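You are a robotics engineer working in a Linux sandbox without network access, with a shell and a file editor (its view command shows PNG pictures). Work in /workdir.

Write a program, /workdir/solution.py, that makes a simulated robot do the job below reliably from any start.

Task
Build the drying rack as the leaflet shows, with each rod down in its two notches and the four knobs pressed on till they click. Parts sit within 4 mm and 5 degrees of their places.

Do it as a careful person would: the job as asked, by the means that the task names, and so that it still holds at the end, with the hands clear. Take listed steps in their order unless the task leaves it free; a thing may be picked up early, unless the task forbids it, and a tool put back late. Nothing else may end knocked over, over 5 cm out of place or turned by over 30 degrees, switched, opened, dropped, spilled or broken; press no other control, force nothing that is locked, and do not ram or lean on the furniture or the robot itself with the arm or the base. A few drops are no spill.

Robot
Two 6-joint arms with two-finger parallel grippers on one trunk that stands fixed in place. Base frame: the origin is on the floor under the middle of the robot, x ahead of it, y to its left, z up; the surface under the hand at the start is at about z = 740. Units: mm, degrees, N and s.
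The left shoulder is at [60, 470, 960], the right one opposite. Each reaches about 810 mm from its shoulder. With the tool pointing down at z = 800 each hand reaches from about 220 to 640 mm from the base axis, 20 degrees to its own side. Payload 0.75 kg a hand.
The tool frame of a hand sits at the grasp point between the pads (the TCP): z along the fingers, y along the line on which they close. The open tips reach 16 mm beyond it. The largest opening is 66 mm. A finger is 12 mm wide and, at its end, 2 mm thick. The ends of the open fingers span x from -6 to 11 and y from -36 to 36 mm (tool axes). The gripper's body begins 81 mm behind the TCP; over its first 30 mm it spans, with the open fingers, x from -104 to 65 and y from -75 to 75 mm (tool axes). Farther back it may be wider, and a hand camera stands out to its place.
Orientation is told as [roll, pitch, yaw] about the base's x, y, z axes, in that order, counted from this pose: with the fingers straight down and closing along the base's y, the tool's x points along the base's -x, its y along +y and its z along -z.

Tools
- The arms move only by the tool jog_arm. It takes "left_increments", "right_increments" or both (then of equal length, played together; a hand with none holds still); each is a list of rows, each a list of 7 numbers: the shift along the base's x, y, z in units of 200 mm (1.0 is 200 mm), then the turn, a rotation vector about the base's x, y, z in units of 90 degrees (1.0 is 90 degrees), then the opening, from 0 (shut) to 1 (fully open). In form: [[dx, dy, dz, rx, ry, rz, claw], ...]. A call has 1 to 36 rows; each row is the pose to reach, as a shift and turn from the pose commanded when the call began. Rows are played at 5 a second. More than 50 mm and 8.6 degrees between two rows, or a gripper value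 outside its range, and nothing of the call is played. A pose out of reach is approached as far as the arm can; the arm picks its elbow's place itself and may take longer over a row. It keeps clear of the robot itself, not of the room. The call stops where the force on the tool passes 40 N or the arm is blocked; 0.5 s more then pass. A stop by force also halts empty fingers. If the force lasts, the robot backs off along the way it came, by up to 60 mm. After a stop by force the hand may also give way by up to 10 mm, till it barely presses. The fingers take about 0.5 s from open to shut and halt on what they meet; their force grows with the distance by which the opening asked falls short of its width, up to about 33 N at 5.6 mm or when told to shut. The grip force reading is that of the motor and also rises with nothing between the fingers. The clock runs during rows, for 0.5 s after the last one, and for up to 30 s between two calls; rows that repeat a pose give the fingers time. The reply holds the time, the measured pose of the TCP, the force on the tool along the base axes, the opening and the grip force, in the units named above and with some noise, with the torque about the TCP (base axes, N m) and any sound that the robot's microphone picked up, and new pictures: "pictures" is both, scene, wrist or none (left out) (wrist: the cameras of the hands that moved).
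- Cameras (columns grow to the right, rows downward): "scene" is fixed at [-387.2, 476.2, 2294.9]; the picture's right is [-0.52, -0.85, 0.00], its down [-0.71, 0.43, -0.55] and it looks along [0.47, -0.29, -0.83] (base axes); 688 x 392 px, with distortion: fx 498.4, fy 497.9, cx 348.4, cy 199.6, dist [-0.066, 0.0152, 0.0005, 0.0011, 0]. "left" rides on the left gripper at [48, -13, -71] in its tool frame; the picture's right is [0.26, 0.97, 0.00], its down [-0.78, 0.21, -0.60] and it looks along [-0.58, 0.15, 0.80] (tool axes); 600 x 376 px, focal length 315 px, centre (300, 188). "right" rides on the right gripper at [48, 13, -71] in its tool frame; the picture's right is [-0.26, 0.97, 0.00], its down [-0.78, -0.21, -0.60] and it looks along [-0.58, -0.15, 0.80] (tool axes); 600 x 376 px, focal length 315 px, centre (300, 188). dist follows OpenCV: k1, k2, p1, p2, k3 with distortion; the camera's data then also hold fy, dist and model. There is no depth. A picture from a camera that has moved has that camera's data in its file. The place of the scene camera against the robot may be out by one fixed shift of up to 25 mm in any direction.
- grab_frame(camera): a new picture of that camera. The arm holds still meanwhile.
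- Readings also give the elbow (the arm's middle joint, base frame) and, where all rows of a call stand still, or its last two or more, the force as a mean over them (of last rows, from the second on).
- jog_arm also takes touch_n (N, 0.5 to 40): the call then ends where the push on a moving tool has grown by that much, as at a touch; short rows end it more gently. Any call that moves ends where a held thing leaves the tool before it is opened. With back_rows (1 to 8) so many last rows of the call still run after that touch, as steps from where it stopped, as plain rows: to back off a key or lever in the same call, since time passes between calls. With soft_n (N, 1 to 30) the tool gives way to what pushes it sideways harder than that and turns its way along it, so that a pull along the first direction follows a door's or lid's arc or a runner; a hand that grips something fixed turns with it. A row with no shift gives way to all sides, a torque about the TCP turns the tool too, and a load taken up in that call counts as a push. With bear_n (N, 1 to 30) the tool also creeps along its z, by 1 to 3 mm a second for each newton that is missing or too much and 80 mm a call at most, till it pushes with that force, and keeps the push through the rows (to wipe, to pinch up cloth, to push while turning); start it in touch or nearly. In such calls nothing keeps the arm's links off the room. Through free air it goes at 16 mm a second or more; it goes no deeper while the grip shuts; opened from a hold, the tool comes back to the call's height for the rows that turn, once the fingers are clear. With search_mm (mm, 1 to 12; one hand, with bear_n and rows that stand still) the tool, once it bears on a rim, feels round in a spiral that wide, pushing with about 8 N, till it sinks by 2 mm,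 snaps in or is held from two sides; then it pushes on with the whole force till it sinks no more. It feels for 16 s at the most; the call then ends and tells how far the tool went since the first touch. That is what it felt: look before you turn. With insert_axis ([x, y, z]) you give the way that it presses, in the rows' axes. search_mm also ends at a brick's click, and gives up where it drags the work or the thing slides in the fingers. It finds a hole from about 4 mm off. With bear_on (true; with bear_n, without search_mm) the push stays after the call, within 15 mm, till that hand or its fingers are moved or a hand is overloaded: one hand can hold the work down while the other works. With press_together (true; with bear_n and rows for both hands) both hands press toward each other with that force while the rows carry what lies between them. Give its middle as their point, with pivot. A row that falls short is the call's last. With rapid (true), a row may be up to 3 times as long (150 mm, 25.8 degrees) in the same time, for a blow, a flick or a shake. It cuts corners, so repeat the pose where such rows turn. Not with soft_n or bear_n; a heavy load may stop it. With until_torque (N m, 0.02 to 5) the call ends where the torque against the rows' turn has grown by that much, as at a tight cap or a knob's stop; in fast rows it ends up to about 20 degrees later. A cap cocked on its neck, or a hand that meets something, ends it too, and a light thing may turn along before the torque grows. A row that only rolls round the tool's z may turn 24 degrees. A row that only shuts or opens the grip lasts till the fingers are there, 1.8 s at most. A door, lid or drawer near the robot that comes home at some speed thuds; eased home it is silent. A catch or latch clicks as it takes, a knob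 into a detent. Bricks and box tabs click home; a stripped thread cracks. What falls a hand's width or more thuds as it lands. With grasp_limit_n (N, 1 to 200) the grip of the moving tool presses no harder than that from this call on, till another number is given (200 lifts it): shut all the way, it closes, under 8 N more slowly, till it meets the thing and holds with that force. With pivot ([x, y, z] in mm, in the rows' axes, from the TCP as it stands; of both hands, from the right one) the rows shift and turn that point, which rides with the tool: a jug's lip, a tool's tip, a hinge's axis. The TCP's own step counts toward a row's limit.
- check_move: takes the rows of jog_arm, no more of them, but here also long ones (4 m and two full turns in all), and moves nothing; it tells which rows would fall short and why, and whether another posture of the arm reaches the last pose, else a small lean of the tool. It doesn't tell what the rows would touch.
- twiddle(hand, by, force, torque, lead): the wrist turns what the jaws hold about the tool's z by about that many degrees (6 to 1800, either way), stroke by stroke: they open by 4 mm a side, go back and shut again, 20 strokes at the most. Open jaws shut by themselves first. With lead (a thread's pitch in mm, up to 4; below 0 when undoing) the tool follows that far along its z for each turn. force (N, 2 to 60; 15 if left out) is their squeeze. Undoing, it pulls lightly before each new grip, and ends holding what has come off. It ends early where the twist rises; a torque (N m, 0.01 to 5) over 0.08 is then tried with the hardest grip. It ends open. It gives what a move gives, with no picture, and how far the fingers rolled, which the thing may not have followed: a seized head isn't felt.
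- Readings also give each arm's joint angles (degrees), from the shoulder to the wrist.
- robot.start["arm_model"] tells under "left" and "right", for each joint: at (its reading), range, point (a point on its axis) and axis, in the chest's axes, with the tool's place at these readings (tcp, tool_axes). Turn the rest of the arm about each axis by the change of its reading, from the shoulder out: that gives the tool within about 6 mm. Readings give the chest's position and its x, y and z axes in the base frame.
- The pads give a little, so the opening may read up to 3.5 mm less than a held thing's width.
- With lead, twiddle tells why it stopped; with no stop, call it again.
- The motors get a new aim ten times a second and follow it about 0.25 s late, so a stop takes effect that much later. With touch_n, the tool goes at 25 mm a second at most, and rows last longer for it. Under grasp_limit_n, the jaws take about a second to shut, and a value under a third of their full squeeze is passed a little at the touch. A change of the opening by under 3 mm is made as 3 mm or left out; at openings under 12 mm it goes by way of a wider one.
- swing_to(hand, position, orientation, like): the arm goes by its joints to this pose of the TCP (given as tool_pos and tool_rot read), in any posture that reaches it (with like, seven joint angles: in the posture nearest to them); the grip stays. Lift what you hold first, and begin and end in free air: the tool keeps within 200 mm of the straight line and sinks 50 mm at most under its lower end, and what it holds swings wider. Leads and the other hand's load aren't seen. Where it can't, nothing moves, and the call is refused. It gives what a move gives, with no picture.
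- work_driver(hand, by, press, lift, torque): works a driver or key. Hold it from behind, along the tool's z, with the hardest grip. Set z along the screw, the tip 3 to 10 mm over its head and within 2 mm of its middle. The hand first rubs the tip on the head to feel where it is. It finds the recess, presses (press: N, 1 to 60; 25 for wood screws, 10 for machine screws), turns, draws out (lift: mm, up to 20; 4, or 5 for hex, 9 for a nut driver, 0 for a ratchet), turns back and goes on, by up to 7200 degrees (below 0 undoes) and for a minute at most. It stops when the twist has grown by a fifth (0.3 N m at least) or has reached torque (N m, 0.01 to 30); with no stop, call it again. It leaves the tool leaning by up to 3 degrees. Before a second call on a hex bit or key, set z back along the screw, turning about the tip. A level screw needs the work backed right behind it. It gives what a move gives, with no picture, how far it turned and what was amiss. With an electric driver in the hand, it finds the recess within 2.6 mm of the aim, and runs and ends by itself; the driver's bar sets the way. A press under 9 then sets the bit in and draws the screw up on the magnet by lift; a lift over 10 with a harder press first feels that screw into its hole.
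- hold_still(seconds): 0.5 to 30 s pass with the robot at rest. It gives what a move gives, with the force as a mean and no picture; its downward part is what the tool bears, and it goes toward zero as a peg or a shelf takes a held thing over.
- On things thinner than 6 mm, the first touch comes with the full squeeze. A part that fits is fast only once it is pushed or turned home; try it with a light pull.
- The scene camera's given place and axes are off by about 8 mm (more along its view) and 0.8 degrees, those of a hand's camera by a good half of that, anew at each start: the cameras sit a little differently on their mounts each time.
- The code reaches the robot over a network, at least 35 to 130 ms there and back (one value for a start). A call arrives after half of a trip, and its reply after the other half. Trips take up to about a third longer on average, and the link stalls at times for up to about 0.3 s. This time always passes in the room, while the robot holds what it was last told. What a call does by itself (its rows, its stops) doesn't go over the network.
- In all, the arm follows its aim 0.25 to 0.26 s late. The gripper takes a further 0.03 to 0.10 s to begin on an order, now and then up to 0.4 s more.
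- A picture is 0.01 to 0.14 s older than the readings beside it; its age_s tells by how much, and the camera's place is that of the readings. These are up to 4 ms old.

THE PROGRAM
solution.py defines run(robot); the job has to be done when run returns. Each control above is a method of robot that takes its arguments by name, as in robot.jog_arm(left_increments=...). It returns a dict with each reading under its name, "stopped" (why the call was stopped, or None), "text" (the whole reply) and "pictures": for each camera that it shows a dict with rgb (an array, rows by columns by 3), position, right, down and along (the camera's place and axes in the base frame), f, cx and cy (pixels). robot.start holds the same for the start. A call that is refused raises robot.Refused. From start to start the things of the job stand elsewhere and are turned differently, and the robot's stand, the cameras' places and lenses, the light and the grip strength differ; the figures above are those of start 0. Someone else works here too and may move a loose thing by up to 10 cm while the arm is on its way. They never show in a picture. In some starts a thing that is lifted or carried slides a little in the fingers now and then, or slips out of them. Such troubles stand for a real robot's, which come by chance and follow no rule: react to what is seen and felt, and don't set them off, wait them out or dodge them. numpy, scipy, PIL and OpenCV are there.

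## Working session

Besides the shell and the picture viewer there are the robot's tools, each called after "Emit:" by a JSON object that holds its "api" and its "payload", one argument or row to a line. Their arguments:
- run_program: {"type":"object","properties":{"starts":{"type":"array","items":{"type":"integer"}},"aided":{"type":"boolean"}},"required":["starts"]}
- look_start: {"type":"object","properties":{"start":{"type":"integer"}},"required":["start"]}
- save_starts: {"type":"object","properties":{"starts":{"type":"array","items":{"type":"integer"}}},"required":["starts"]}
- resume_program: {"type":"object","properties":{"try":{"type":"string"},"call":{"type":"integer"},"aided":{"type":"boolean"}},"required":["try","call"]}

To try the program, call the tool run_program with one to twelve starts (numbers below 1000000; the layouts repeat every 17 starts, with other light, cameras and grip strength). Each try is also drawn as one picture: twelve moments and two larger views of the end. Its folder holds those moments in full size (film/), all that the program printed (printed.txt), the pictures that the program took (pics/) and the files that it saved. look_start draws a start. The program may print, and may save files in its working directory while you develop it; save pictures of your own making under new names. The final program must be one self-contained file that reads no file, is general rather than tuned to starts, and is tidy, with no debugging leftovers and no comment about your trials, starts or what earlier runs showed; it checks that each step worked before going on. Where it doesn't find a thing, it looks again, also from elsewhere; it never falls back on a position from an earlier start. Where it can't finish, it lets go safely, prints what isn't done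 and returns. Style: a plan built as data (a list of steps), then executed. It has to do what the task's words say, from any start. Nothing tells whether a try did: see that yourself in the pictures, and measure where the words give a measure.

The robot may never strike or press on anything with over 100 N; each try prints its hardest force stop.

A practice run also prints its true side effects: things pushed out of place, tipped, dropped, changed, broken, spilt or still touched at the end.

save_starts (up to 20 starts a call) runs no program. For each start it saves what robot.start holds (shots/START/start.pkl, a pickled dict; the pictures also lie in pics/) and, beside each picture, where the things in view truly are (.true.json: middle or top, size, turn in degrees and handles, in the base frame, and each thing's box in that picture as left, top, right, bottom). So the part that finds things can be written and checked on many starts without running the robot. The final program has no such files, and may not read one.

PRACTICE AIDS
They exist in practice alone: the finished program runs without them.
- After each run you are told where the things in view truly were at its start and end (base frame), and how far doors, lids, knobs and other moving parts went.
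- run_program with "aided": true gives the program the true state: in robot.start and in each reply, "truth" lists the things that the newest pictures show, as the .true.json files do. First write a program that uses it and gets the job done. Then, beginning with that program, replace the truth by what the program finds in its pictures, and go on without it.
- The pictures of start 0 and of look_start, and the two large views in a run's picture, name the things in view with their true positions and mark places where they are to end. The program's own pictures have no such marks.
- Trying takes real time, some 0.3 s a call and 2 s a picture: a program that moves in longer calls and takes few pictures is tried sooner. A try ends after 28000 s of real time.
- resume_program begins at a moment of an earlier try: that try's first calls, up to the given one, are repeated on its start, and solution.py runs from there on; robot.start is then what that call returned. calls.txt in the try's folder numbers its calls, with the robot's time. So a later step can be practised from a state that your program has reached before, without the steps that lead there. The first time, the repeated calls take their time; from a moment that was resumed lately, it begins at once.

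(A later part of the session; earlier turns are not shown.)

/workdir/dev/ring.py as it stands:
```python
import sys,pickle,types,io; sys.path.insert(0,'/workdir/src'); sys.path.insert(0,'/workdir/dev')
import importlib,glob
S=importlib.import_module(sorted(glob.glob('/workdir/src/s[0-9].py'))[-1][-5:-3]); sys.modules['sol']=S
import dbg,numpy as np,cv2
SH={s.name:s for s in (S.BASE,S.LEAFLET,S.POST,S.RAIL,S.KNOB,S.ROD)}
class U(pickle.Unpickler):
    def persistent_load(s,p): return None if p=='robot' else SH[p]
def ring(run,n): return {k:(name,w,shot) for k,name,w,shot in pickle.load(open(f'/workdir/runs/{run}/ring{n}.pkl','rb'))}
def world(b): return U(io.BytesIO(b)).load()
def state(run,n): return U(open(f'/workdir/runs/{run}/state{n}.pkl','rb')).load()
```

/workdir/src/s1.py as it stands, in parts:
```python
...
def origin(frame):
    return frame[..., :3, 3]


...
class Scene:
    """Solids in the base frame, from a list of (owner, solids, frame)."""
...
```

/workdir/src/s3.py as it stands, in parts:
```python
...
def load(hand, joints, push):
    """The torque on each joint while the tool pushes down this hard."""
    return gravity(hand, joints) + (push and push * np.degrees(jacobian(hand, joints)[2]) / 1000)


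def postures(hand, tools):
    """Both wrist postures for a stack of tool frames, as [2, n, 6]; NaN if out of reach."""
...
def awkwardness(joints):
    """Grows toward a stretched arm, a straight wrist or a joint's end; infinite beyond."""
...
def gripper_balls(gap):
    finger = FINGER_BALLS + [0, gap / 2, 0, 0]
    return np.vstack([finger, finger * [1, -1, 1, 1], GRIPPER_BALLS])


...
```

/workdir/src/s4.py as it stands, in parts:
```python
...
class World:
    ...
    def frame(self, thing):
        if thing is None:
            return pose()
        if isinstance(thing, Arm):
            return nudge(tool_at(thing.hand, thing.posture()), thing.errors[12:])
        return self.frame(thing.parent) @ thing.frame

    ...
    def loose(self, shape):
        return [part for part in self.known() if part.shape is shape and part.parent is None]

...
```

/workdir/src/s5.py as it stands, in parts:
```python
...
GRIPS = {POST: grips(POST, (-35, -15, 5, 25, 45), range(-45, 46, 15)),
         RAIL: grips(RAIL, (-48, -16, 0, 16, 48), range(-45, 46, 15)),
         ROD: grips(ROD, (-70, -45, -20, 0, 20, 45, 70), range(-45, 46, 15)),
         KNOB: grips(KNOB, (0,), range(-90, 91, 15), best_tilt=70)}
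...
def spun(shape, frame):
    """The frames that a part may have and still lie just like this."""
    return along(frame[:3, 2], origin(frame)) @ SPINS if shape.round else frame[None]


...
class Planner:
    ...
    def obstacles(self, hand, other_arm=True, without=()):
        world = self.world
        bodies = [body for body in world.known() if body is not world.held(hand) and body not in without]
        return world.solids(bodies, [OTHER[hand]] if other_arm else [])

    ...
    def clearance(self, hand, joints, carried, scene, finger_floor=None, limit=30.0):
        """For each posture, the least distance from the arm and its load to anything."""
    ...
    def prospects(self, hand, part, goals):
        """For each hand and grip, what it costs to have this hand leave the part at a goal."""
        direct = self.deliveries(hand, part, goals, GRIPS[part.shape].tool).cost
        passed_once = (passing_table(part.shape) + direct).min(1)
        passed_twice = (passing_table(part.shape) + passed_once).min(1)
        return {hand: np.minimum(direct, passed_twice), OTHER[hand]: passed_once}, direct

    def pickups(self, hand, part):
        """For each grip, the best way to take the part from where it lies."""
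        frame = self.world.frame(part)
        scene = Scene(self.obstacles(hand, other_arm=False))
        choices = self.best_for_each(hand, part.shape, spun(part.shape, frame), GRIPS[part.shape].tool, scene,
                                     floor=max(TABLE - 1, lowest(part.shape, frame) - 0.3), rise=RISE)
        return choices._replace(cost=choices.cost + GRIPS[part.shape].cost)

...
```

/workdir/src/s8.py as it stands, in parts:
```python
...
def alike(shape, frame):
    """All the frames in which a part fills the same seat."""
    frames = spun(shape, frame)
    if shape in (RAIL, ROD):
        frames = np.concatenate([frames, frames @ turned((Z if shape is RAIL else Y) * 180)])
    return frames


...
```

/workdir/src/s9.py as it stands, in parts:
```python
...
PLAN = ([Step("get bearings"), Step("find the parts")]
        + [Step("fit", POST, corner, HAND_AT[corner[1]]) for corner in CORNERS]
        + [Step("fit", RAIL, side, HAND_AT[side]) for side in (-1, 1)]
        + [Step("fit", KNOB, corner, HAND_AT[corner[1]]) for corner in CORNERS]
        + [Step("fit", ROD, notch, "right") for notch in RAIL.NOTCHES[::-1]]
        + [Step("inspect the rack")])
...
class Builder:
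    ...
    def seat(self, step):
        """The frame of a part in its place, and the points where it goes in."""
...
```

Emit:
{"api": "run_program", "payload": {
  "starts": [0,7,3,12]
}}

```text
start 0: the program ran to its end; ended at 1041 s after 574 calls; force stops 0; side effects: none; picture: runs/016_start0/film.png
truly, at the start (base frame, mm): rack base middle [397.0, -33.0, 760.0], turned -90.0 degrees; rack post middle [355.0, 349.0, 756.0], turned -90.0 degrees; rack post middle [355.0, 299.0, 756.0], turned -90.0 degrees; rack post middle [355.0, 249.0, 756.0], turned -90.0 degrees; rack post middle [355.0, 199.0, 756.0], turned -90.0 degrees; notched rail middle [485.0, 275.0, 758.0], turned 0.0 degrees; notched rail middle [533.0, 275.0, 758.0], turned 0.0 degrees; drying rod middle [425.0, -238.0, 754.0], turned -90.0 degrees; drying rod middle [425.0, -282.0, 754.0], turned -90.0 degrees; drying rod middle [425.0, -326.0, 754.0], turned -90.0 degrees; drying rod middle [425.0, -370.0, 754.0], turned -90.0 degrees; drying rod middle [425.0, -414.0, 754.0], turned -90.0 degrees; post knob middle [627.0, 367.0, 750.0], turned -128.0 degrees; post knob middle [613.0, 278.0, 751.0], turned -77.0 degrees; post knob middle [744.0, 233.0, 750.0], turned -59.0 degrees; post knob middle [641.0, 217.0, 750.0], turned 175.0 degrees
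truly, at the end (base frame, mm): rack base middle [397.0, -33.0, 760.0], turned -90.0 degrees; rack post middle [488.0, -163.0, 853.0], turned -176.0 degrees; rack post middle [308.0, -164.0, 853.0], turned -157.0 degrees; rack post middle [487.0, 97.0, 853.0], turned -125.0 degrees; rack post middle [307.0, 96.0, 853.0], turned -144.0 degrees; notched rail middle [397.0, 97.0, 928.0], turned 90.0 degrees; notched rail middle [398.0, -164.0, 928.0], turned 90.0 degrees; drying rod middle [425.0, -238.0, 754.0], turned -90.0 degrees; drying rod middle [425.0, -282.0, 754.0], turned -90.0 degrees; drying rod middle [425.0, -326.0, 754.0], turned -90.0 degrees; drying rod middle [425.0, -370.0, 754.0], turned -90.0 degrees; drying rod middle [425.0, -414.0, 754.0], turned -90.0 degrees; post knob middle [308.0, -164.0, 949.0], turned -163.0 degrees; post knob middle [488.0, -163.0, 949.0], turned -73.0 degrees; post knob middle [744.0, 233.0, 750.0], turned -59.0 degrees; post knob middle [487.0, 97.0, 949.0], turned 147.0 degrees
247 Trying again to fit the post at (-1, 1): the post does not sit right
561 Trying again to fit the knob at (-1, 1): no hand can get hold of a knob
563 Trying again to fit the knob at (-1, 1): no hand can get hold of a knob
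565 Trying again to fit the knob at (-1, 1): no hand can get hold of a knob
567 Trying again to fit the knob at (-1, 1): no hand can get hold of a knob
569 Trying again to fit the knob at (-1, 1): no hand can get hold of a knob
571 Trying again to fit the knob at (-1, 1): no hand can get hold of a knob
573 Trying again to fit the knob at (-1, 1): no hand can get hold of a knob
Not done: fit the knob at (-1, 1); fit the rod at 64.0; fit the rod at 32.0; fit the rod at 0.0; fit the rod at -32.0; fit the rod at -64.0; inspect the rack
calls 574 real 1156 robot 1067 sim 1037.4

start 7: the program ran to its end; ended at 1487 s after 848 calls; force stops 0; side effects: none; picture: runs/016_start7/film.png
truly, at the start (base frame, mm): rack base middle [370.0, -90.0, 760.0], turned -89.0 degrees; rack post middle [305.0, 299.0, 756.0], turned -90.0 degrees; rack post middle [305.0, 249.0, 756.0], turned -90.0 degrees; rack post middle [305.0, 199.0, 756.0], turned -90.0 degrees; rack post middle [305.0, 149.0, 756.0], turned -90.0 degrees; notched rail middle [435.0, 225.0, 758.0], turned 0.0 degrees; notched rail middle [483.0, 225.0, 758.0], turned 0.0 degrees; drying rod middle [375.0, -288.0, 754.0], turned -90.0 degrees; drying rod middle [375.0, -332.0, 754.0], turned -90.0 degrees; drying rod middle [375.0, -376.0, 754.0], turned -90.0 degrees; drying rod middle [375.0, -420.0, 754.0], turned -90.0 degrees; drying rod middle [375.0, -464.0, 754.0], turned -90.0 degrees; post knob middle [619.0, 327.0, 750.0], turned 65.0 degrees; post knob middle [608.0, 242.0, 750.0], turned 109.0 degrees; post knob middle [566.0, 248.0, 750.0], turned 6.0 degrees; post knob middle [535.0, 315.0, 758.0], turned -154.0 degrees
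truly, at the end (base frame, mm): rack base middle [370.0, -90.0, 760.0], turned -89.0 degrees; rack post middle [463.0, -217.0, 853.0], turned 160.0 degrees; rack post middle [282.0, -222.0, 853.0], turned -126.0 degrees; rack post middle [498.0, 107.0, 756.0], turned -149.0 degrees; rack post middle [277.0, 39.0, 853.0], turned -142.0 degrees; notched rail middle [373.0, -219.0, 928.0], turned 91.0 degrees; notched rail middle [384.0, 129.0, 758.0], turned 119.0 degrees; drying rod middle [375.0, -288.0, 754.0], turned -90.0 degrees; drying rod middle [375.0, -332.0, 754.0], turned -90.0 degrees; drying rod middle [375.0, -376.0, 754.0], turned -90.0 degrees; drying rod middle [375.0, -420.0, 754.0], turned -90.0 degrees; drying rod middle [375.0, -464.0, 754.0], turned -90.0 degrees; post knob middle [452.0, 191.0, 759.0], turned 29.0 degrees; post knob middle [363.0, 84.0, 751.0], turned 172.0 degrees; post knob middle [282.0, -222.0, 949.0], turned -24.0 degrees; post knob middle [463.0, -217.0, 949.0], turned -125.0 degrees
570 Trying again to fit the knob at (1, 1): the knob does not go in
669 Trying again to fit the knob at (1, 1): the knob does not go in
732 Trying again to fit the knob at (1, 1): the knob does not sit right
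741 Trying again to fit the knob at (1, 1): a knob is not where it was
797 Trying again to fit the knob at (1, 1): the knob does not sit right
807 Trying again to fit the knob at (1, 1): a knob is not where it was
835 Trying again to fit the knob at (1, 1): the left arm was stopped: stopped in row 5 (left hand): the held thing left the tool; the commanded pose is now the measured one
835 While letting go: the knob has slipped out
Not done: fit the knob at (1, 1); fit the knob at (-1, 1); fit the rod at 64.0; fit the rod at 32.0; fit the rod at 0.0; fit the rod at -32.0; fit the rod at -64.0; inspect the rack
calls 848 real 1860 robot 1746 sim 1486.9

start 3: the program ran to its end; ended at 1225 s after 693 calls; force stops 0; side effects: none; picture: runs/016_start3/film.png
truly, at the start (base frame, mm): rack base middle [390.0, 12.0, 760.0], turned -88.0 degrees; rack post middle [305.0, 399.0, 756.0], turned -90.0 degrees; rack post middle [305.0, 349.0, 756.0], turned -90.0 degrees; rack post middle [305.0, 299.0, 756.0], turned -90.0 degrees; rack post middle [305.0, 249.0, 756.0], turned -90.0 degrees; notched rail middle [435.0, 325.0, 758.0], turned 0.0 degrees; notched rail middle [483.0, 325.0, 758.0], turned 0.0 degrees; drying rod middle [375.0, -188.0, 754.0], turned -90.0 degrees; drying rod middle [375.0, -232.0, 754.0], turned -90.0 degrees; drying rod middle [375.0, -276.0, 754.0], turned -90.0 degrees; drying rod middle [375.0, -320.0, 754.0], turned -90.0 degrees; drying rod middle [375.0, -364.0, 754.0], turned -90.0 degrees; post knob middle [543.0, 402.0, 758.0], turned -16.0 degrees; post knob middle [590.0, 298.0, 750.0], turned -117.0 degrees; post knob middle [566.0, 354.0, 750.0], turned 152.0 degrees; post knob middle [682.0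, 318.0, 750.0], turned 39.0 degrees
truly, at the end (base frame, mm): rack base middle [390.0, 13.0, 760.0], turned -88.0 degrees; rack post middle [294.0, 138.0, 853.0], turned -141.0 degrees; rack post middle [305.0, -121.0, 853.0], turned -167.0 degrees; rack post middle [550.0, -92.0, 755.0], turned -58.0 degrees; rack post middle [474.0, 146.0, 853.0], turned -125.0 degrees; notched rail middle [532.0, 25.0, 766.0], turned 87.0 degrees; notched rail middle [383.0, 143.0, 928.0], turned 92.0 degrees; drying rod middle [376.0, -189.0, 754.0], turned -90.0 degrees; drying rod middle [375.0, -233.0, 754.0], turned -90.0 degrees; drying rod middle [375.0, -277.0, 754.0], turned -90.0 degrees; drying rod middle [375.0, -321.0, 754.0], turned -90.0 degrees; drying rod middle [374.0, -365.0, 754.0], turned -90.0 degrees; post knob middle [612.0, -20.0, 763.0], turned -3.0 degrees; post knob middle [590.0, 298.0, 750.0], turned -117.0 degrees; post knob middle [414.0, -92.0, 768.0], turned 42.0 degrees; post knob middle [682.0, 318.0, 750.0], turned 39.0 degrees
494 Trying again to fit the knob at (1, -1): the knob does not go in
500 Trying again to fit the knob at (1, -1): the knob has shifted in the fingers
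503 Trying again to fit the knob at (1, -1): the knob has shifted in the fingers
513 Trying again to fit the knob at (1, -1): the knob has shifted in the fingers
524 Trying again to fit the knob at (1, -1): the knob has shifted in the fingers
576 Trying again to fit the knob at (1, -1): the knob is not in its seat
679 Trying again to fit the knob at (1, -1): the knob is not in its seat
Not done: fit the knob at (1, -1); fit the knob at (-1, -1); fit the knob at (1, 1); fit the knob at (-1, 1); fit the rod at 64.0; fit the rod at 32.0; fit the rod at 0.0; fit the rod at -32.0; fit the rod at -64.0; inspect the rack
calls 693 real 1446 robot 1344 sim 1225.3

start 12: the program ran to its end; ended at 819 s after 451 calls; force stops 0; side effects: none; picture: runs/016_start12/film.png
truly, at the start (base frame, mm): rack base middle [394.0, 12.0, 760.0], turned -91.0 degrees; rack post middle [305.0, 399.0, 756.0], turned -90.0 degrees; rack post middle [305.0, 349.0, 756.0], turned -90.0 degrees; rack post middle [305.0, 299.0, 756.0], turned -90.0 degrees; rack post middle [305.0, 249.0, 756.0], turned -90.0 degrees; notched rail middle [435.0, 325.0, 758.0], turned 0.0 degrees; notched rail middle [483.0, 325.0, 758.0], turned 0.0 degrees; drying rod middle [375.0, -188.0, 754.0], turned -90.0 degrees; drying rod middle [375.0, -232.0, 754.0], turned -90.0 degrees; drying rod middle [375.0, -276.0, 754.0], turned -90.0 degrees; drying rod middle [375.0, -320.0, 754.0], turned -90.0 degrees; drying rod middle [375.0, -364.0, 754.0], turned -90.0 degrees; post knob middle [702.0, 343.0, 750.0], turned -6.0 degrees; post knob middle [533.0, 422.0, 758.0], turned -87.0 degrees; post knob middle [545.0, 173.0, 750.0], turned 18.0 degrees; post knob middle [611.0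, 372.0, 750.0], turned -18.0 degrees
truly, at the end (base frame, mm): rack base middle [394.0, 12.0, 760.0], turned -91.0 degrees; rack post middle [307.0, 143.0, 853.0], turned -139.0 degrees; rack post middle [464.0, -167.0, 820.0], turned -149.0 degrees; rack post middle [302.0, -116.0, 853.0], turned -154.0 degrees; rack post middle [487.0, 140.0, 853.0], turned -125.0 degrees; notched rail middle [472.0, -49.0, 827.0], turned -4.0 degrees; notched rail middle [398.0, 141.0, 928.0], turned 89.0 degrees; drying rod middle [368.0, -240.0, 754.0], turned -99.0 degrees; drying rod middle [361.0, -283.0, 754.0], turned -99.0 degrees; drying rod middle [355.0, -327.0, 754.0], turned -99.0 degrees; drying rod middle [348.0, -370.0, 754.0], turned -99.0 degrees; drying rod middle [342.0, -412.0, 754.0], turned -99.0 degrees; post knob middle [467.0, -110.0, 896.0], turned -65.0 degrees; post knob middle [545.0, 173.0, 750.0], turned 18.0 degrees; post knob middle [611.0, 372.0, 750.0], turned -18.0 degrees; rod board middle [355.0, -326.0, 746.0], turned -99.0 degrees
346 Trying again to fit the knob at (1, -1): a knob is not where it was
407 Trying again to fit the knob at (1, -1): the knob has shifted in the fingers
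413 Trying again to fit the knob at (1, -1): the knob has shifted in the fingers
416 Trying again to fit the knob at (1, -1): the knob has shifted in the fingers
444 Trying again to fit the knob at (1, -1): the knob does not sit right
448 Trying again to fit the knob at (1, -1): no hand can get hold of a knob
450 Trying again to fit the knob at (1, -1): no hand can get hold of a knob
Not done: fit the knob at (1, -1); fit the knob at (-1, -1); fit the knob at (1, 1); fit the knob at (-1, 1); fit the rod at 64.0; fit the rod at 32.0; fit the rod at 0.0; fit the rod at -32.0; fit the rod at -64.0; inspect the rack
calls 451 real 913 robot 832 sim 817.1
```

```bash
cd /workdir; for s in 0 7 3 12; do echo == $s; grep -E "STEP|MISHAP|LOWER|MISFIT|STUDIED|click|sound|stopped" runs/016_start$s/dev.txt | awk '/STEP 6 /{p=1} p' | cut -c1-150 | head -48; done
```

```text
== 0
[287 571s] STEP 6 fit the rail at -1 base [400.4 -30.1 740. ] sim 543 robot 499s
[339 661s] LOWER [-0.3  0.  32.3 -0.1 -0.3 -0.3] seat [ 400.8 -160.5  927.5]
[346 675s] LOWERED left 0.5 [-1.4 -1.5  0.5  0.3 -0.1  0. ]
[350 679s] MISFIT rail 0.9
[352 686s] STEP 7 fit the rail at 1 base [400.4 -30.4 740. ] sim 659 robot 610s
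[378 726s] LOWER [-0.1  0.2 33.9 -0.3 -0.  -0.3] seat [399.2  99.7 927.7]
[385 742s] LOWERED left 0.4 [-0.7  1.6  0.4 -0.1 -0.1 -0.1]
[389 746s] MISFIT rail 0.8
[391 751s] STEP 8 fit the knob at (1, -1) base [400.6 -30.3 740. ] sim 720 robot 673s
[397 759s] STUDIED [614.9 281.9 750.7] [ 9.9  1.6 -0.1]
[439 838s] LOWER [-0.4 -0.5 12.7 -0.1  0.1 -0. ] seat [ 491.4 -160.   948.1]
[449 871s] LOWERED left -0.3 [ 1.9  2.7 -0.3  0.2 -1.   0. ]
[453 876s] MISFIT knob 0.8
[456 885s] STEP 9 fit the knob at (-1, -1) base [401.1 -29.9 740. ] sim 842 robot 803s
[461 895s] STUDIED [629.  370.7 749.4] [ 0.   0.1 10. ]
[499 991s] LOWER [-0.2  0.3 12.9 -0.  -0.3  0. ] seat [ 311.3 -161.2  948. ]
[509 1027s] LOWERED left 0.0 [-2.  -2.6  0.   0.1  0.3 -0. ]
[513 1031s] MISFIT knob 2.3
[515 1040s] STEP 10 fit the knob at (1, 1) base [400.6 -30.5 740. ] sim 960 robot 955s
[520 1048s] STUDIED [643.8 220.7 750.1] [ 0.   0.1 10. ]
[542 1086s] LOWER [ 0.   0.3 13.  -0.5 -0.4  0. ] seat [489.5 100.3 948.4]
[554 1130s] LOWERED left -1.3 [ 1.5 -0.6 -1.3 -0.5 -0.4  0. ]
[558 1138s] MISFIT knob 0.8
[560 1144s] STEP 11 fit the knob at (-1, 1) base [401.3 -30.  740. ] sim 1037 robot 1057s
[561 1145s] MISHAP no hand can get hold of a knob
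[561 1145s] STEP 11 fit the knob at (-1, 1) base [401.2 -30.2 740. ] sim 1037 robot 1058s
[563 1147s] MISHAP no hand can get hold of a knob
[563 1147s] STEP 11 fit the knob at (-1, 1) base [401.1 -30.2 740. ] sim 1037 robot 1059s
[565 1148s] MISHAP no hand can get hold of a knob
[565 1148s] STEP 11 fit the knob at (-1, 1) base [401.1 -30.3 740. ] sim 1037 robot 1061s
[567 1150s] MISHAP no hand can get hold of a knob
[567 1150s] STEP 11 fit the knob at (-1, 1) base [401.1 -30.3 740. ] sim 1037 robot 1062s
[569 1152s] MISHAP no hand can get hold of a knob
[569 1152s] STEP 11 fit the knob at (-1, 1) base [401.  -30.3 740. ] sim 1037 robot 1064s
[571 1154s] MISHAP no hand can get hold of a knob
[571 1154s] STEP 11 fit the knob at (-1, 1) base [401.  -30.3 740. ] sim 1037 robot 1065s
[573 1156s] MISHAP no hand can get hold of a knob
== 7
[256 524s] STEP 6 fit the rail at -1 base [371.9 -91.1 739.9] sim 490 robot 453s
[296 594s] LOWER [-0.6  0.3 33.8 -0.3  0.2  0.1] seat [ 373.2 -220.3  927.3]
[304 609s] LOWERED left 0.7 [ 0.7 -0.1  0.7  0.1 -0.   0.1]
[308 613s] MISFIT rail 0.6
[310 620s] STEP 7 fit the rail at 1 base [371.8 -90.8 739.9] sim 583 robot 545s
[345 666s] LOWER [ 0.3 -0.4 33.5  0.1  0.2  0.1] seat [369.6  39.1 928. ]
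[352 681s] LOWERED left 0.5 [ 1.6 -2.1  0.5 -0.6 -0.3 -0.3]
[356 685s] MISFIT rail 1.1
[358 689s] STEP 8 fit the knob at (1, -1) base [371.3 -91.  739.9] sim 649 robot 613s
[364 698s] STUDIED [539.8 310.8 756.5] [-0. -0. 10.]
[398 754s] LOWER [-0.6  0.2 13.9  0.1 -0.  -0. ] seat [ 463.5 -219.3  947.8]
[410 788s] LOWERED left -0.2 [ 0.2 -0.2 -0.2 -0.2  0.2 -0. ]
[414 792s] MISFIT knob 1.2
[416 801s] STEP 9 fit the knob at (-1, -1) base [372.1 -91.5 739.9] sim 754 robot 721s
[421 809s] STUDIED [571.  245.  748.9] [-0.  0. 10.]
[456 876s] LOWER [ 0.7  0.3 14.6  0.2 -0.2  0. ] seat [ 283.  -222.2  947.5]
[468 920s] LOWERED left 0.2 [ 0.5  0.4  0.2  0.3  0.2 -0. ]
[472 924s] MISFIT knob 1.0
[474 935s] STEP 10 fit the knob at (1, 1) base [371.7 -91.3 739.9] sim 864 robot 853s
[479 945s] STUDIED [625.  323.4 748.6] [ 0.1  0.1 10. ]
[483 952s] STUDIED [612.2 238.7 748.2] [-0.   0.1 10. ]
[504 995s] LOWER [ 0.4  0.4 13.1 -0.   0.1 -0. ] seat [459.8  40.2 948.1]
[516 1036s] LOWERED left 2.6 [ 2.1 -1.4  2.6 -0.3 -0.3  0. ]
[546 1110s] LOWER [ 0.7 -1.3 21.1 -0.9 -0.4  0. ] seat [459.7  40.6 948.1]
[549 1120s] LOWERED left 23.9 [ 2.3 -2.9 23.9 -0.6 -0.9  0. ]
[559 1149s] LOWER [ 0.1  0.5 13.2  0.   0.1 -0. ] seat [459.8  41.1 948.1]
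[568 1186s] LOWERED left 2.6 [ 1.1 -2.1  2.6 -0.4 -0.3  0. ]
[570 1190s] MISHAP the knob does not go in
[570 1190s] STEP 10 fit the knob at (1, 1) base [372.4 -91.2 739.9] sim 1012 robot 1102s
[606 1281s] LOWER [ 0.8 -1.4 20.9 -0.4 -0.6  0. ] seat [460.   40.2 948.1]
[609 1289s] LOWERED left 22.2 [ 0.4 -0.9 22.2  0.1 -0.4  0. ]
[638 1357s] LOWER [ 1.1 -1.2 21.1 -0.1 -0.8  0. ] seat [460.1  39.1 948. ]
[641 1366s] LOWERED left 24.3 [ 2.1 -1.8 24.3 -0.4 -0.5  0. ]
[664 1418s] LOWER [ 0.4 -0.4 20.3 -0.3 -1.2  0. ] seat [467.9  34.3 948.5]
[667 1427s] LOWERED left 24.0 [ 1.4 -1.9 24.  -0.6 -0.6  0. ]
[669 1429s] MISHAP the knob does not go in
[669 1429s] STEP 10 fit the knob at (1, 1) base [372.5 -92.3 739.9] sim 1148 robot 1335s
[706 1541s] LOWER [ 0.6 -1.9 19.1 -0.5 -0.6  0. ] seat [466.5  30.8 950.2]
[709 1549s] LOWERED left 23.0 [ 1.9 -2.4 23.  -0.2 -0.6  0. ]
[719 1580s] LOWER [-0.2  0.7 12.8  0.1 -0.   0. ] seat [465.7  28.8 950.2]
[728 1611s] LOWERED left 0.4 [ 2.7 -0.7  0.4 -0.4 -0.2  0. ]
[732 1617s] MISFIT knob 13.3
[732 1617s] MISHAP the knob does not sit right
[732 1617s] STEP 10 fit the knob at (1, 1) base [371.7 -91.2 739.9] sim 1253 robot 1517s
[741 1635s] MISHAP a knob is not where it was
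[741 1635s] STEP 10 fit the knob at (1, 1) base [371.8 -91.3 739.9] sim 1276 robot 1534s
[784 1721s] LOWER [-0.3  0.3 12.2  0.2 -0.2  0. ] seat [449.6  34.  949.4]
[793 1743s] LOWERED left -131.3 [ -15.6   14.3 -131.3    4.9    4.5   -0. ]
== 3
[253 510s] STEP 6 fit the rail at -1 base [390.9  15.4 740. ] sim 479 robot 447s
[311 599s] LOWER [-0.9  0.8 32.7 -0.2  0.1  0.4] seat [ 397.5 -114.5  927.8]
[320 619s] LOWERED left 5.2 [-0.6 -0.3  5.2  0.2 -0.5  0.2]
[329 633s] LOWER [-0.5  0.3 34.   0.   0.1  0. ] seat [ 397.4 -114.5  927.8]
[336 646s] LOWERED left 0.8 [-0.2  0.2  0.8  0.4 -0.   0.6]
[340 650s] MISFIT rail 1.1
[342 657s] STEP 7 fit the rail at 1 base [391.3  15.7 740. ] sim 614 robot 589s
[363 694s] LOWER [-0.2  0.2 34.5 -0.1  0.2  0.1] seat [384.6 145.7 927.9]
[370 709s] LOWERED left 0.6 [-0.8  1.2  0.6  0.1 -0.2  0. ]
[374 713s] MISFIT rail 1.7
[376 717s] STEP 8 fit the knob at (1, -1) base [391.3  15.5 740. ] sim 671 robot 648s
[382 726s] STUDIED [541.6 406.7 758. ] [ 0. -0. 10.]
[417 783s] LOWER [-0.4 -0.5 12.1  0.1  0.1 -0. ] seat [ 487.7 -109.8  948.2]
[427 814s] LOWERED left 3.1 [-0.6 -1.6  3.1 -0.5  0.1  0. ]
[457 883s] LOWER [ 0.6  0.9 21.3  0.5  0.5 -0. ] seat [ 495.3 -112.   948.9]
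[460 892s] LOWERED left 22.1 [-0.3  0.4 22.1  0.  -0.4  0. ]
[489 976s] LOWER [ 1.2  0.  21.3  0.8 -0.3 -0. ] seat [ 495.8 -111.7  948.9]
[492 986s] LOWERED left 22.4 [-0.1  0.6 22.4  0.6 -0.4 -0. ]
[494 988s] MISHAP the knob does not go in
[494 988s] STEP 8 fit the knob at (1, -1) base [391.6  15.5 740. ] sim 841 robot 913s
[500 1016s] MISHAP the knob has shifted in the fingers
[500 1016s] STEP 8 fit the knob at (1, -1) base [391.7  15.5 740. ] sim 857 robot 940s
[503 1018s] MISHAP the knob has shifted in the fingers
[503 1018s] STEP 8 fit the knob at (1, -1) base [391.7  15.6 740. ] sim 857 robot 942s
[513 1042s] MISHAP the knob has shifted in the fingers
[513 1042s] STEP 8 fit the knob at (1, -1) base [391.8  15.6 740. ] sim 872 robot 964s
[524 1079s] MISHAP the knob has shifted in the fingers
[524 1079s] STEP 8 fit the knob at (1, -1) base [391.8  15.5 740. ] sim 896 robot 999s
[561 1169s] LOWER [-0.  -1.  12.9  0.8  0.2 -0. ] seat [ 496.3 -111.5  948.8]
[572 1202s] LOWERED left -19.2 [ -5.5   5.7 -19.2  -1.9   1.2   0. ]
[576 1207s] MISHAP the knob is not in its seat
[576 1207s] STEP 8 fit the knob at (1, -1) base [391.5  15.5 740. ] sim 972 robot 1123s
[630 1303s] STUDIED [565.4 358.8 749.9] [-0. -0. 10.]
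[665 1384s] LOWER [ 0.7 -0.3 14.5  0.4 -0.5 -0. ] seat [462.9 -57.6 936.3]
[675 1407s] LOWERED left -50.4 [ -2.   -8.3 -50.4  -3.5   7.   -0. ]
[679 1412s] MISHAP the knob is not in its seat
== 12
[253 513s] STEP 6 fit the rail at -1 base [395.5   7.2 740. ] sim 474 robot 449s
[293 585s] LOWER [ 0.2 -0.3 34.  -0.4  0.1 -0.1] seat [ 391.5 -123.   928.1]
[300 599s] LOWERED left 0.5 [-0.1  1.   0.5  0.3  0.1  0.1]
[304 602s] MISFIT rail 0.8
[306 611s] STEP 7 fit the rail at 1 base [395.5   7.7 740. ] sim 569 robot 543s
[327 643s] LOWER [ 0.2  0.3 34.   0.2 -0.1 -0.1] seat [399.4 137.1 928.6]
[334 659s] LOWERED left 0.1 [ 0.7 -0.9  0.1 -0.1 -0.1 -0.3]
[338 664s] MISFIT rail 1.0
[340 669s] STEP 8 fit the knob at (1, -1) base [395.7   7.3 740. ] sim 622 robot 600s
[346 678s] MISHAP a knob is not where it was
[346 678s] STEP 8 fit the knob at (1, -1) base [395.7   7.7 740. ] sim 632 robot 608s
[360 702s] STUDIED [470.  408.  758.1] [-0.2  0.  10. ]
[394 763s] LOWER [-0.3  0.5 13.1  0.2 -0.   0. ] seat [ 482.1 -125.7  948.4]
[404 792s] LOWERED left 2.6 [-1.  -1.7  2.6 -0.7 -0.4 -0. ]
[407 797s] MISHAP the knob has shifted in the fingers
[407 797s] STEP 8 fit the knob at (1, -1) base [395.7   7.6 740. ] sim 745 robot 722s
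[413 821s] MISHAP the knob has shifted in the fingers
[413 821s] STEP 8 fit the knob at (1, -1) base [395.7   7.7 740. ] sim 760 robot 745s
[416 823s] MISHAP the knob has shifted in the fingers
[416 823s] STEP 8 fit the knob at (1, -1) base [395.7   7.7 740. ] sim 760 robot 747s
[431 858s] LOWER [ 0.   0.1 12.9 -1.2  0.1 -0. ] seat [ 482.2 -125.5  948.3]
[440 890s] LOWERED left -49.2 [-17.3   9.1 -49.2  -2.8   3.    0. ]
[444 897s] MISFIT knob 55.8
[444 897s] MISHAP the knob does not sit right
[444 897s] STEP 8 fit the knob at (1, -1) base [395.3   8.1 740. ] sim 804 robot 818s
[448 909s] MISHAP no hand can get hold of a knob
[448 909s] STEP 8 fit the knob at (1, -1) base [395.6   7.8 740. ] sim 817 robot 829s
[450 911s] MISHAP no hand can get hold of a knob
```

```bash
cd /workdir; p(){ awk -v a=$2 -v b=$3 '{n=substr($1,2)+0} /^\[/ && n>=a && n<=b' runs/$1/dev.txt | cut -c1-${4:-130}; }; p 016_start0 439 453; echo; p 016_start7 398 411;  echo; p 016_start7 504 522; echo; p 016_start3 417 431; grep -h -i -E "click|sound|heard" runs/016_*/dev.txt | head -3; grep -i -c click runs/016_*/calls.txt; tail -3 runs/016_start0/calls.txt | cut -c1-300; ls runs/016_start0 | head -30 | tr '\n' ' '
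```

```text
[439 838s]   look left bas-2:1.00 lea-1:0.97 pos3:0.98 rai4:1.00 rai5:0.84 kno6:1.00 kno8:0.84 kno9:0.82 rod11:0.93 rod13:1.00 rod
[439 838s]     held [ 7.2 -0.2 10.7] [-14.7   0.4 -55.4] sd vs base [0.4 0.2 0.2 0.5 0.7 1. ]
[439 838s] LOWER [-0.4 -0.5 12.7 -0.1  0.1 -0. ] seat [ 491.4 -160.   948.1]
[440 841s]   jog r 5r [ 493.5 -158.   966.2] F [ 0.3  0.  -0.1] gap 20.7 
[441 844s]   jog r 5r [ 493.6 -156.8  961.7] F [1.2 1.  6.1] gap 20.7 
[442 846s]   jog r 3r [ 493.3 -157.5  961.5] F [ 2.3  1.4 10.2] gap 20.7 
[443 849s]   jog r 5r [ 493.  -157.6  961.3] F [-0.7 -1.5  5.9] gap 20.7 push 6
[444 851s]   jog r 5r [ 493.  -158.4  960.8] F [0.2 0.5 8.3] gap 20.7 push 12
[445 855s]   jog r 5r [ 493.1 -158.5  959.6] F [ 0.4  0.5 11.9] gap 20.7 push 18 heard: snap
[446 857s]   jog r 5r [ 494.3 -157.2  959.1] F [-2.  -2.2 16.7] gap 20.7 push 24
[447 861s]   jog r 5r [ 489.8 -160.5  958.6] F [ 4.3  2.5 17.8] gap 20.7 push 30
[448 864s]   jog r 5r [ 495.7 -156.6  958. ] F [-3.1 -2.7 24.9] gap 20.7 push 36
[449 871s]   jog r 15r [ 496.6 -155.1  960.1] F [ 0.6 -0.5  7.8] gap 20.7 
[449 871s] LOWERED left -0.3 [ 1.9  2.7 -0.3  0.2 -1.   0. ]
[450 873s]   jog r 3r [ 495.8 -155.7  956.6] F [-0.3 -0.2  1.4] gap 35.6 
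[451 874s]   jog r 8r [ 485.2 -160.4 1001.9] F [ 1.5 -0.1 -1.8] gap 35.6 
[452 875s]   look left bas-2:1.00 lea-1:0.92 pos3:1.00 rai4:1.00 rai5:0.83 kno6:1.00 kno8:1.00 kno9:0.86 rod11:0.93 rod13:1.00 rod
[453 876s]   look right bas-2:0.98 lea-1:0.83 pos3:1.00 rai5:0.69 kno8:0.94 rod13:1.00
[453 876s] MISFIT knob 0.8

[398 754s]   look left bas-2:1.00 pos0:0.92 rai4:0.99 kno9:0.92 rod10:0.92 rod11:0.81 rod12:0.98 rod13:0.97 rod14:0.99
[398 754s]     held [ 2.1 -0.2 11.6] [-57.3  -0.3  -0.2] sd vs base [0.2 0.4 0.2 0.4 0.3 0.9]
[398 754s] LOWER [-0.6  0.2 13.9  0.1 -0.  -0. ] seat [ 463.5 -219.3  947.8]
[399 756s]   jog r 5r [ 466.8 -230.3  960.1] F [-2.6 -0.2  1.4] gap 21.0 
[400 758s]   jog r 5r [ 465.8 -230.6  956.3] F [1.1 0.3 0.4] gap 21.0 
[401 761s]   jog r 5r [ 467.1 -230.2  952.3] F [-2.7  0.3  1.2] gap 21.0 
[402 763s]   jog r 4r [ 467.3 -230.1  952.1] F [-2.7 -0.8  3.6] gap 21.0 
[403 766s]   jog r 5r [ 467.7 -230.1  952.4] F [-0.5  0.   8.5] gap 21.0 push 6
[404 768s]   jog r 5r [ 468.7 -230.   952.7] F [ 2.8  0.4 11.8] gap 21.0 push 12
[405 770s]   jog r 5r [ 468.8 -229.8  953.2] F [ 2.6  1.1 13. ] gap 21.0 push 18
[406 773s]   jog r 5r [ 468.2 -229.8  953.6] F [ 1.7  0.9 15.6] gap 21.0 push 24
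[407 776s]   jog r 5r [ 466.8 -229.9  950.7] F [ 1.6 -0.5 22.7] gap 21.0 push 30 heard: snap
[408 778s]   jog r 3r [ 467.2 -230.   950.6] F [-0.3 -0.1 26.1] gap 21.0 push 30
[409 780s]   jog r 5r [ 467.8 -230.5  950.8] F [ 1.   0.2 31.5] gap 21.0 push 36
[410 788s]   jog r 15r [ 466.4 -230.8  949.8] F [ 2.8 -0.5 -2.7] gap 21.0 
[410 788s] LOWERED left -0.2 [ 0.2 -0.2 -0.2 -0.2  0.2 -0. ]
[411 790s]   jog r 3r [ 466.1 -230.6  951. ] F [ 0.8  0.2 -2.2] gap 35.9 

[504 995s]   look right bas-2:0.97 lea-1:0.77 pos1:1.00 pos2:0.94 rai4:0.91 rai5:0.89 kno8:0.92 kno9:1.00 rod10:0.97 rod11:1.00 ro
[504 995s]     held [3.4 0.1 9.6] [-29.2  -0.2 -49.3] sd vs base [0.4 0.3 0.3 0.6 0.6 1. ]
[504 995s] LOWER [ 0.4  0.4 13.1 -0.   0.1 -0. ] seat [459.8  40.2 948.1]
[505 997s]   jog l 5r [459.   41.8 966.5] F [ 0.3 -0.3  1.8] gap 21.0 
[506 1000s]   jog l 5r [458.7  41.8 960.9] F [ 0.8 -0.2  1.7] gap 21.0 
[507 1003s]   jog l 4r [459.3  40.8 959.1] F [ 1.1 -0.4  4.7] gap 21.0 
[508 1005s]   jog l 3r [459.1  41.  958.9] F [ 0.1 -0.9  6.3] gap 21.0 
[509 1009s]   jog l 5r [459.2  41.3 959.2] F [-1.3  1.3  7.8] gap 21.0 push 6
[510 1012s]   jog l 5r [458.1  41.3 959.1] F [-0.1  0.1 10.6] gap 21.0 push 12 heard: snap
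[511 1015s]   jog l 5r [459.4  40.8 959.6] F [ 0.9 -0.9 17.2] gap 21.0 push 18
[512 1019s]   jog l 5r [459.8  40.9 960.4] F [ 1.7 -1.4 24.5] gap 21.0 push 24
[513 1022s]   jog l 5r [459.7  42.  959.5] F [ 1.7 -1.2 29.7] gap 21.0 push 30
[514 1025s]   jog l 3r [459.8  42.  959.5] F [ 0.9  0.4 31.3] gap 21.0 push 30
[515 1028s]   jog l 5r [460.5  41.1 960.4] F [ 2.5 -1.5 36.7] gap 21.0 push 36
[516 1036s]   jog l 16r [460.5  40.3 960.6] F [-0.8  1.5 -3.4] gap 21.0 
[516 1036s] LOWERED left 2.6 [ 2.1 -1.4  2.6 -0.3 -0.3  0. ]
[517 1040s]   jog l 8r [460.   39.6 982.4] F [ 0.7 -0.5 -2.8] gap 21.0 
[518 1041s]   look left bas-2:0.67 lea-1:0.55 pos1:1.00 rai5:0.05 kno8:0.97 rod10:0.78 rod11:0.90 rod12:0.75 rod13:0.69
[518 1041s]     held [1.9 0.1 9.7] [-31.6  -0.3 -47.8] sd vs base [1.7 0.8 0.6 0.8 0.8 1.1]
[519 1043s]   jog r 3r [ 289.7   83.9 1026.1] F [ 0.2 -5.1 -0.3] gap 65.9 
[519 1043s]  travel right True [ 86.   44.2  56.8 103.6 -81.    7. ] err [ 0.2  0.2 -0.4  0.1 -0.2 -0.2] 2.0s
[520 1044s]   look right bas-2:0.76 lea-1:0.83 pos1:1.00 pos2:0.38 rai4:0.90 rai5:0.09 kno8:0.87 kno9:1.00 rod10:0.95 rod11:1.00 r
[520 1044s]     held [2.1 0.1 9.3] [-31.8  -0.2 -47.7] sd vs base [0.7 0.4 0.3 0.7 0.7 1. ]
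[521 1055s]   jog r 36r [ 435.2  -27.4 1063.3] F [-1.4 -1.3 -0.6] gap 65.9 
[522 1057s]   jog r 4r [ 439.3  -23.1 1005.3] F [1.5 1.1 0.8] gap 65.9 
[522 1057s]  travel right True [ 42.8  20.9  85.6  39.2  33.6 -96.6] err [-0.  -0.5  0.4 -0.4  0.5 -0.2] 13.6s

[417 783s]   look left bas-2:0.98 pos0:0.92 rai4:0.98 kno8:0.98 rod10:0.98 rod11:1.00 rod12:0.95 rod13:0.95 rod14:0.85
[417 783s]     held [ 1.9 -0.  12.5] [-57.3  -0.1  -0.1] sd vs base [0.2 0.4 0.2 0.4 0.3 0.9]
[417 783s] LOWER [-0.4 -0.5 12.1  0.1  0.1 -0. ] seat [ 487.7 -109.8  948.2]
[418 785s]   jog r 5r [ 487.6 -122.4  957.3] F [-3.6 -0.9  1.5] gap 21.1 
[419 787s]   jog r 4r [ 487.4 -122.5  952.6] F [-1.9 -0.9  1.6] gap 21.1 
[420 790s]   jog r 4r [ 488.4 -122.1  951.8] F [-3.6 -1.1  2.7] gap 21.1 
[421 793s]   jog r 5r [ 488.7 -122.2  952.4] F [1.9 0.2 9.6] gap 21.1 push 6
[422 796s]   jog r 5r [ 487.9 -122.5  953.5] F [2.1 1.3 7.7] gap 21.1 push 12
[423 799s]   jog r 5r [ 487.5 -121.6  953.4] F [ 1.4  1.4 15.2] gap 21.1 push 18 heard: snap
[424 801s]   jog r 5r [ 487.5 -121.7  954.4] F [ 0.8  0.  22.6] gap 21.1 push 24
[425 804s]   jog r 5r [ 488.  -122.4  954.3] F [ 1.   0.1 25.1] gap 21.1 push 30
[426 807s]   jog r 5r [ 486.8 -123.   954.9] F [ 1.2  0.7 23.6] gap 21.1 push 36
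[427 814s]   jog r 15r [ 487.2 -123.8  953.3] F [ 1.5 -0.1 -2.9] gap 21.1 
[427 814s] LOWERED left 3.1 [-0.6 -1.6  3.1 -0.5  0.1  0. ]
[428 819s]   jog r 8r [ 487.2 -123.9  974.4] F [ 0.5  0.6 -3.8] gap 21.1 
[429 819s]   look right lea-1:1.00 pos2:0.04 kno8:0.31
[429 819s]     held [ 1.9 -0.  12.5] [-57.3  -0.1  -0.1] sd vs base [1.7 1.9 1.1 1.6 0.3 1.1]
[430 820s]   look right lea-1:1.00 pos2:0.04 kno8:0.51
[430 820s]     held [ 1.9 -0.  12.5] [-57.3  -0.1  -0.1] sd vs base [ 1.8  8.2  8.1 20.1  1.1  1.5]
[431 823s]   jog l 3r [481.8 -42.5 985.2] F [ 1.  -0.7 -2.2] gap 66.1 
[431 823s]  travel left True [-40.7  36.8  78.5  79.6 -35.4  51.4] err [ 0.1 -0.1  0.3 -0.2 -0.1  0.3] 2.6s
[445 855s]   jog r 5r [ 493.1 -158.5  959.6] F [ 0.4  0.5 11.9] gap 20.7 push 18 heard: snap
[506 1013s]   jog r 5r [ 299.7 -168.4  953.8] F [ 1.5  2.1 14.6] gap 20.7 push 24 heard: snap
[551 1114s]   jog l 5r [490.4 102.1 956.2] F [-1.3  1.4 16.3] gap 20.7 push 24 heard: snap
runs/016_start0/calls.txt:0
runs/016_start12/calls.txt:0
runs/016_start3/calls.txt:0
runs/016_start7/calls.txt:0
572 1040.3 s grab_frame
573 1040.5 s grab_frame
574 1040.8 s grab_frame
calls.txt dev.txt film film.png joints.pkl ov pics printed.txt ring247.pkl ring561.pkl ring563.pkl ring565.pkl ring567.pkl ring569.pkl ring571.pkl ring573.pkl solution.py state0.pkl state132.pkl state183.pkl state216.pkl state247.pkl state287.pkl state352.pkl state391.pkl state42.pkl state456.pkl state515.pkl state560.pkl state561.pkl 
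```

```bash
cd /workdir; cat > dev/p.sh <<'E'
#!/bin/bash
awk -v a=$2 -v b=$3 '{n=substr($1,2)+0} /^\[/ && n>=a && n<=b' /workdir/runs/$1/dev.txt | cut -c1-${4:-130}
E
chmod +x dev/p.sh; dev/p.sh 016_start0 232 256; cat > dev/m3.py <<'E'
from ring import *
b=state('016_start0',560); w=b.world; P=b.planner
k=w.loose(S.KNOB)[0]; print(S.origin(k.frame),k.frame[:3,2], S.origin(w.leaflet.frame), w.leaflet.frame[:3,1])
ch=P.pickups('left',k); print(ch.cost)
st=S.PLAN[11]; goals=S.alike(S.KNOB,b.seat(st)[0]); pr,direct=P.prospects('left',k,goals); print(direct); print(pr)
tools=(S.spun(S.KNOB,k.frame)[:,None]@S.GRIPS[S.KNOB].tool)
for g in range(0,tools.shape[1]):
    q=S.postures('left',tools[:,g]); a=S.awkwardness(q); i=np.unravel_index(np.argmin(a),a.shape); 
    if np.isfinite(a[i]):
        sc=S.Scene(P.obstacles('left',other_arm=False))
        print(g,-90+15*(g//2),a[i].round(1),q[i].round(0),P.clearance('left',q[i][None],S.gripper_balls(36),sc,739).round(1))
E
cd dev; python3 m3.py
```

```text
[232 481s]   look right bas-2:0.91 pos0:0.84
[232 481s]     held [ 8.8 -0.1 11.7] [-55.3   0.2 -14.9] sd vs base [0.2 0.3 0.3 0.1 0.1 0.9]
[233 484s]   jog l 5r [304.9 108.  894.8] F [-1.4  2.1  1.8] gap 14.5 
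[234 486s]   jog l 5r [304.8 108.1 890.7] F [-1.5  0.9  1.3] gap 14.5 
[235 486s]   look right bas-2:0.90 pos0:0.94
[235 486s]     held [ 8.8 -0.1 11.7] [-55.3   0.2 -14.9] sd vs base [0.4 0.4 0.3 0.1 0.1 1. ]
[236 487s]   jog l 3r [304.7 107.6 890. ] F [-1.2  0.9  1.9] gap 14.5 
[236 487s]  settle left miss [ 0.3  0.  -0.5] [0.2 0.1 0.1]
[237 488s]   look right bas-2:0.91 pos0:0.93
[237 488s]     held [ 8.7 -0.1 11.7] [-55.3   0.2 -14.9] sd vs base [0.4 0.4 0.3 0.1 0.1 1. ]
[237 488s] LOWER [-0.4  0.4 25.6 -0.2 -0.1 -0. ] seat [309.5  99.4 853. ]
[238 490s]   jog l 5r [304.5 107.7 883.1] F [-1.5  1.9  1.6] gap 14.5 
[239 492s]   jog l 5r [305.6 107.5 877.3] F [-1.1  0.8  0.5] gap 14.5 
[240 494s]   jog l 6r [305.1 107.9 866.9] F [-1.8  1.4  1.7] gap 14.5 
[241 495s]   jog l 4r [305.2 107.8 864.7] F [-0.9  2.5  4.3] gap 14.5 
[242 497s]   jog l 5r [305.4 107.3 865. ] F [-1.   0.9  7.1] gap 14.5 push 6
[243 499s]   jog l 5r [305.3 107.5 864.7] F [ 0.9 -1.3  2.7] gap 14.5 
[243 499s] LOWERED left 0.2 [ 0.2  0.2  0.2 -0.4 -0.1 -0. ]
[244 501s]   jog l 3r [305.4 107.7 864.5] F [ 1.3 -0.6  1.1] gap 29.7 
[245 503s]   jog l 8r [283.8 145.9 875.7] F [ 1.2 -2.1 -3.7] gap 29.7 
[246 504s]   look right bas-2:0.95 pos0:0.71
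[247 504s]   look left lea-1:1.00 pos0:0.99 pos2:1.00 pos3:0.97
[247 504s] MISFIT post 4.4
[247 504s] MISHAP the post does not sit right
[247 504s] STEP 5 fit the post at (-1, 1) base [400.3 -30.1 740. ] sim 471 robot 434s
[248 507s]   jog l 19r [ 330.5  471.2 1092.3] F [ 0.6 -0.6 -1.5] gap 29.7 
[248 507s]  travel left True [  0. -28. 112.   0.  78.   0.] err [ 0.4 -0.3  0.6 -0.2 -0.3  0.6] 2.6s
[249 511s]   jog r 34r [ 330.9 -469.7 1092.7] F [1.6 0.6 0.4] gap 66.0 
[249 511s]  travel right True [  0. -28. 112.   0.  78.   0.] err [ 0.3 -0.2  0.4 -0.3 -0.2  0.3] 4.2s
[250 512s]   look scene bas-2:0.91 lea-1:1.00 pos0:0.71 pos1:1.00 pos2:0.94 pos3:1.00 rai4:0.93 rai5:0.89 kno6:1.00 kno7:0.90 kno8
[251 512s]   look scene bas-2:0.89 lea-1:1.00 pos0:0.76 pos1:1.00 pos2:0.93 pos3:1.00 rai4:0.94 rai5:0.91 kno6:1.00 kno7:0.90 kno8
[251 513s] TAKE left post0 cost 0.6 q [-52.9  25.3 143.1   7.6 -64.   -1.5] part [307.8 100.8 850.6] [-0.1  0.1 10. ]
[252 515s]   jog l 19r [280.6 145.7 873.6] F [ 1.  -1.5  1.1] gap 29.7 
[252 515s]  travel left True [-51.4  20.4 152.1   9.  -68.1  -1.1] err [-0.3 -0.4 -0.1 -0.3  0.8  0. ] 2.9s
[253 516s]   look left bas-2:0.95 lea-1:1.00 pos0:0.98 pos2:1.00 pos3:1.00 rod12:0.47
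[254 517s]   jog l 6r [296.3 123.4 866.7] F [-0.8  1.4  1.2] gap 29.7 
[255 518s]   jog l 3r [295.3 122.3 865.5] F [-0.6  1.  -0.5] gap 29.7 
[255 518s]  settle left miss [ 1.6 -1.4  0.4] [-0.5 -0.3  0.3]
[256 518s]   look left bas-2:0.93 pos0:0.96 pos2:1.00 pos3:0.91 rod12:0.54
[746.61 238.07 747.97] [-0.55  0.83 -0.  ] [692.69 -78.99 745.7 ] [-0.28  0.96 -0.  ]
[inf inf inf inf inf inf inf inf inf inf inf inf inf inf inf inf inf inf inf inf inf inf inf inf inf inf]
[ inf  inf  inf  inf  inf  inf  inf  inf  inf  inf  inf 1.74  inf 0.33 0.4  0.39 0.33 0.55 0.24 0.36 0.18 0.09 0.1  0.03 0.04 0.04]
{'left': array([21.97, 21.97, 21.97, 21.97, 21.97, 21.97, 21.97, 22.  , 22.02, 22.1 , 22.14,  1.74, 22.46,  0.33,  0.4 ,  0.39,  0.33,  0.55,  0.24,  0.36,  0.18,  0.09,  0.1 ,  0.03,  0.04,  0.04]), 'right': array([ 9.05,  9.05,  9.05,  9.05,  9.05,  9.05,  9.05,  9.05,  9.08,  9.22,  9.26,  9.57,  9.73, 10.26,   inf,   inf,   inf,   inf,   inf,   inf, 15.94, 15.48, 13.96, 13.27, 12.77, 12.77])}
```

```bash
cd /workdir; python3 - <<'E'
import pickle,json,glob,numpy as np
s=pickle.load(open('shots/0/start.pkl','rb'))
for j in s['arm_model']['left']['joints'] if 'joints' in s['arm_model']['left'] else s['arm_model']['left']: print(j)
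for n in range(17):
    T={}
    for f in glob.glob(f'shots/{n}/pics/*.true.json'):
        d=json.load(open(f)); d=d if isinstance(d,list) else d.get('things',d)
        for t in d:
            T[(t['name'],tuple(t.get('middle',t.get('top',[]))))]=t
    ks=[np.array(k[1]) for k in T if 'knob' in k[0]]
    b=[k[1] for k in T if 'base' in k[0]]
    print(n,b,[(int(k[0]),int(k[1]),int(k[2]),int(np.hypot(k[0]-60,k[1]-470))) for k in ks])
E
```

```text
at
range
point
axis
slides
tcp
tool_axesTraceback (most recent call last):
  File "<stdin>", line 12, in <module>
IndexError: index 0 is out of bounds for axis 0 with size 0
```

```bash
cd /workdir; python3 - <<'E'
import pickle,json,glob,numpy as np
s=pickle.load(open('shots/0/start.pkl','rb'))
print(s['arm_model']['left']['range'])
d=json.load(open('shots/0/pics/000_scene.true.json')); print(str(d)[:500])
E
```

```text
[[-175.0, 175.0], [-104.0, 70.0], [0.0, 0.0], [2.0, 178.0], [-175.0, 175.0], [-105.0, 126.0], [-175.0, 175.0]]
{'time_s': 0.0, 'things': [{'name': 'rack base', 'centre': [397.0, -33.0, 760.0], 'size': [300.0, 216.0, 40.0], 'yaw': -90.0, 'tilt': 0, 'foot_top_z': [740.0, 780.0], 'box': [313, 183, 415, 261]}, {'name': 'rack post', 'centre': [355.0, 349.0, 756.0], 'size': [16.0, 16.0, 190.0], 'yaw': -90.0, 'tilt': 90, 'foot_top_z': [747.0, 765.0], 'box': [266, 267, 289, 301]}, {'name': 'rack post', 'centre': [355.0, 299.0, 756.0], 'size': [16.0, 16.0, 190.0], 'yaw': -90.0, 'tilt': 90, 'foot_top_z': [747.0, 7
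```

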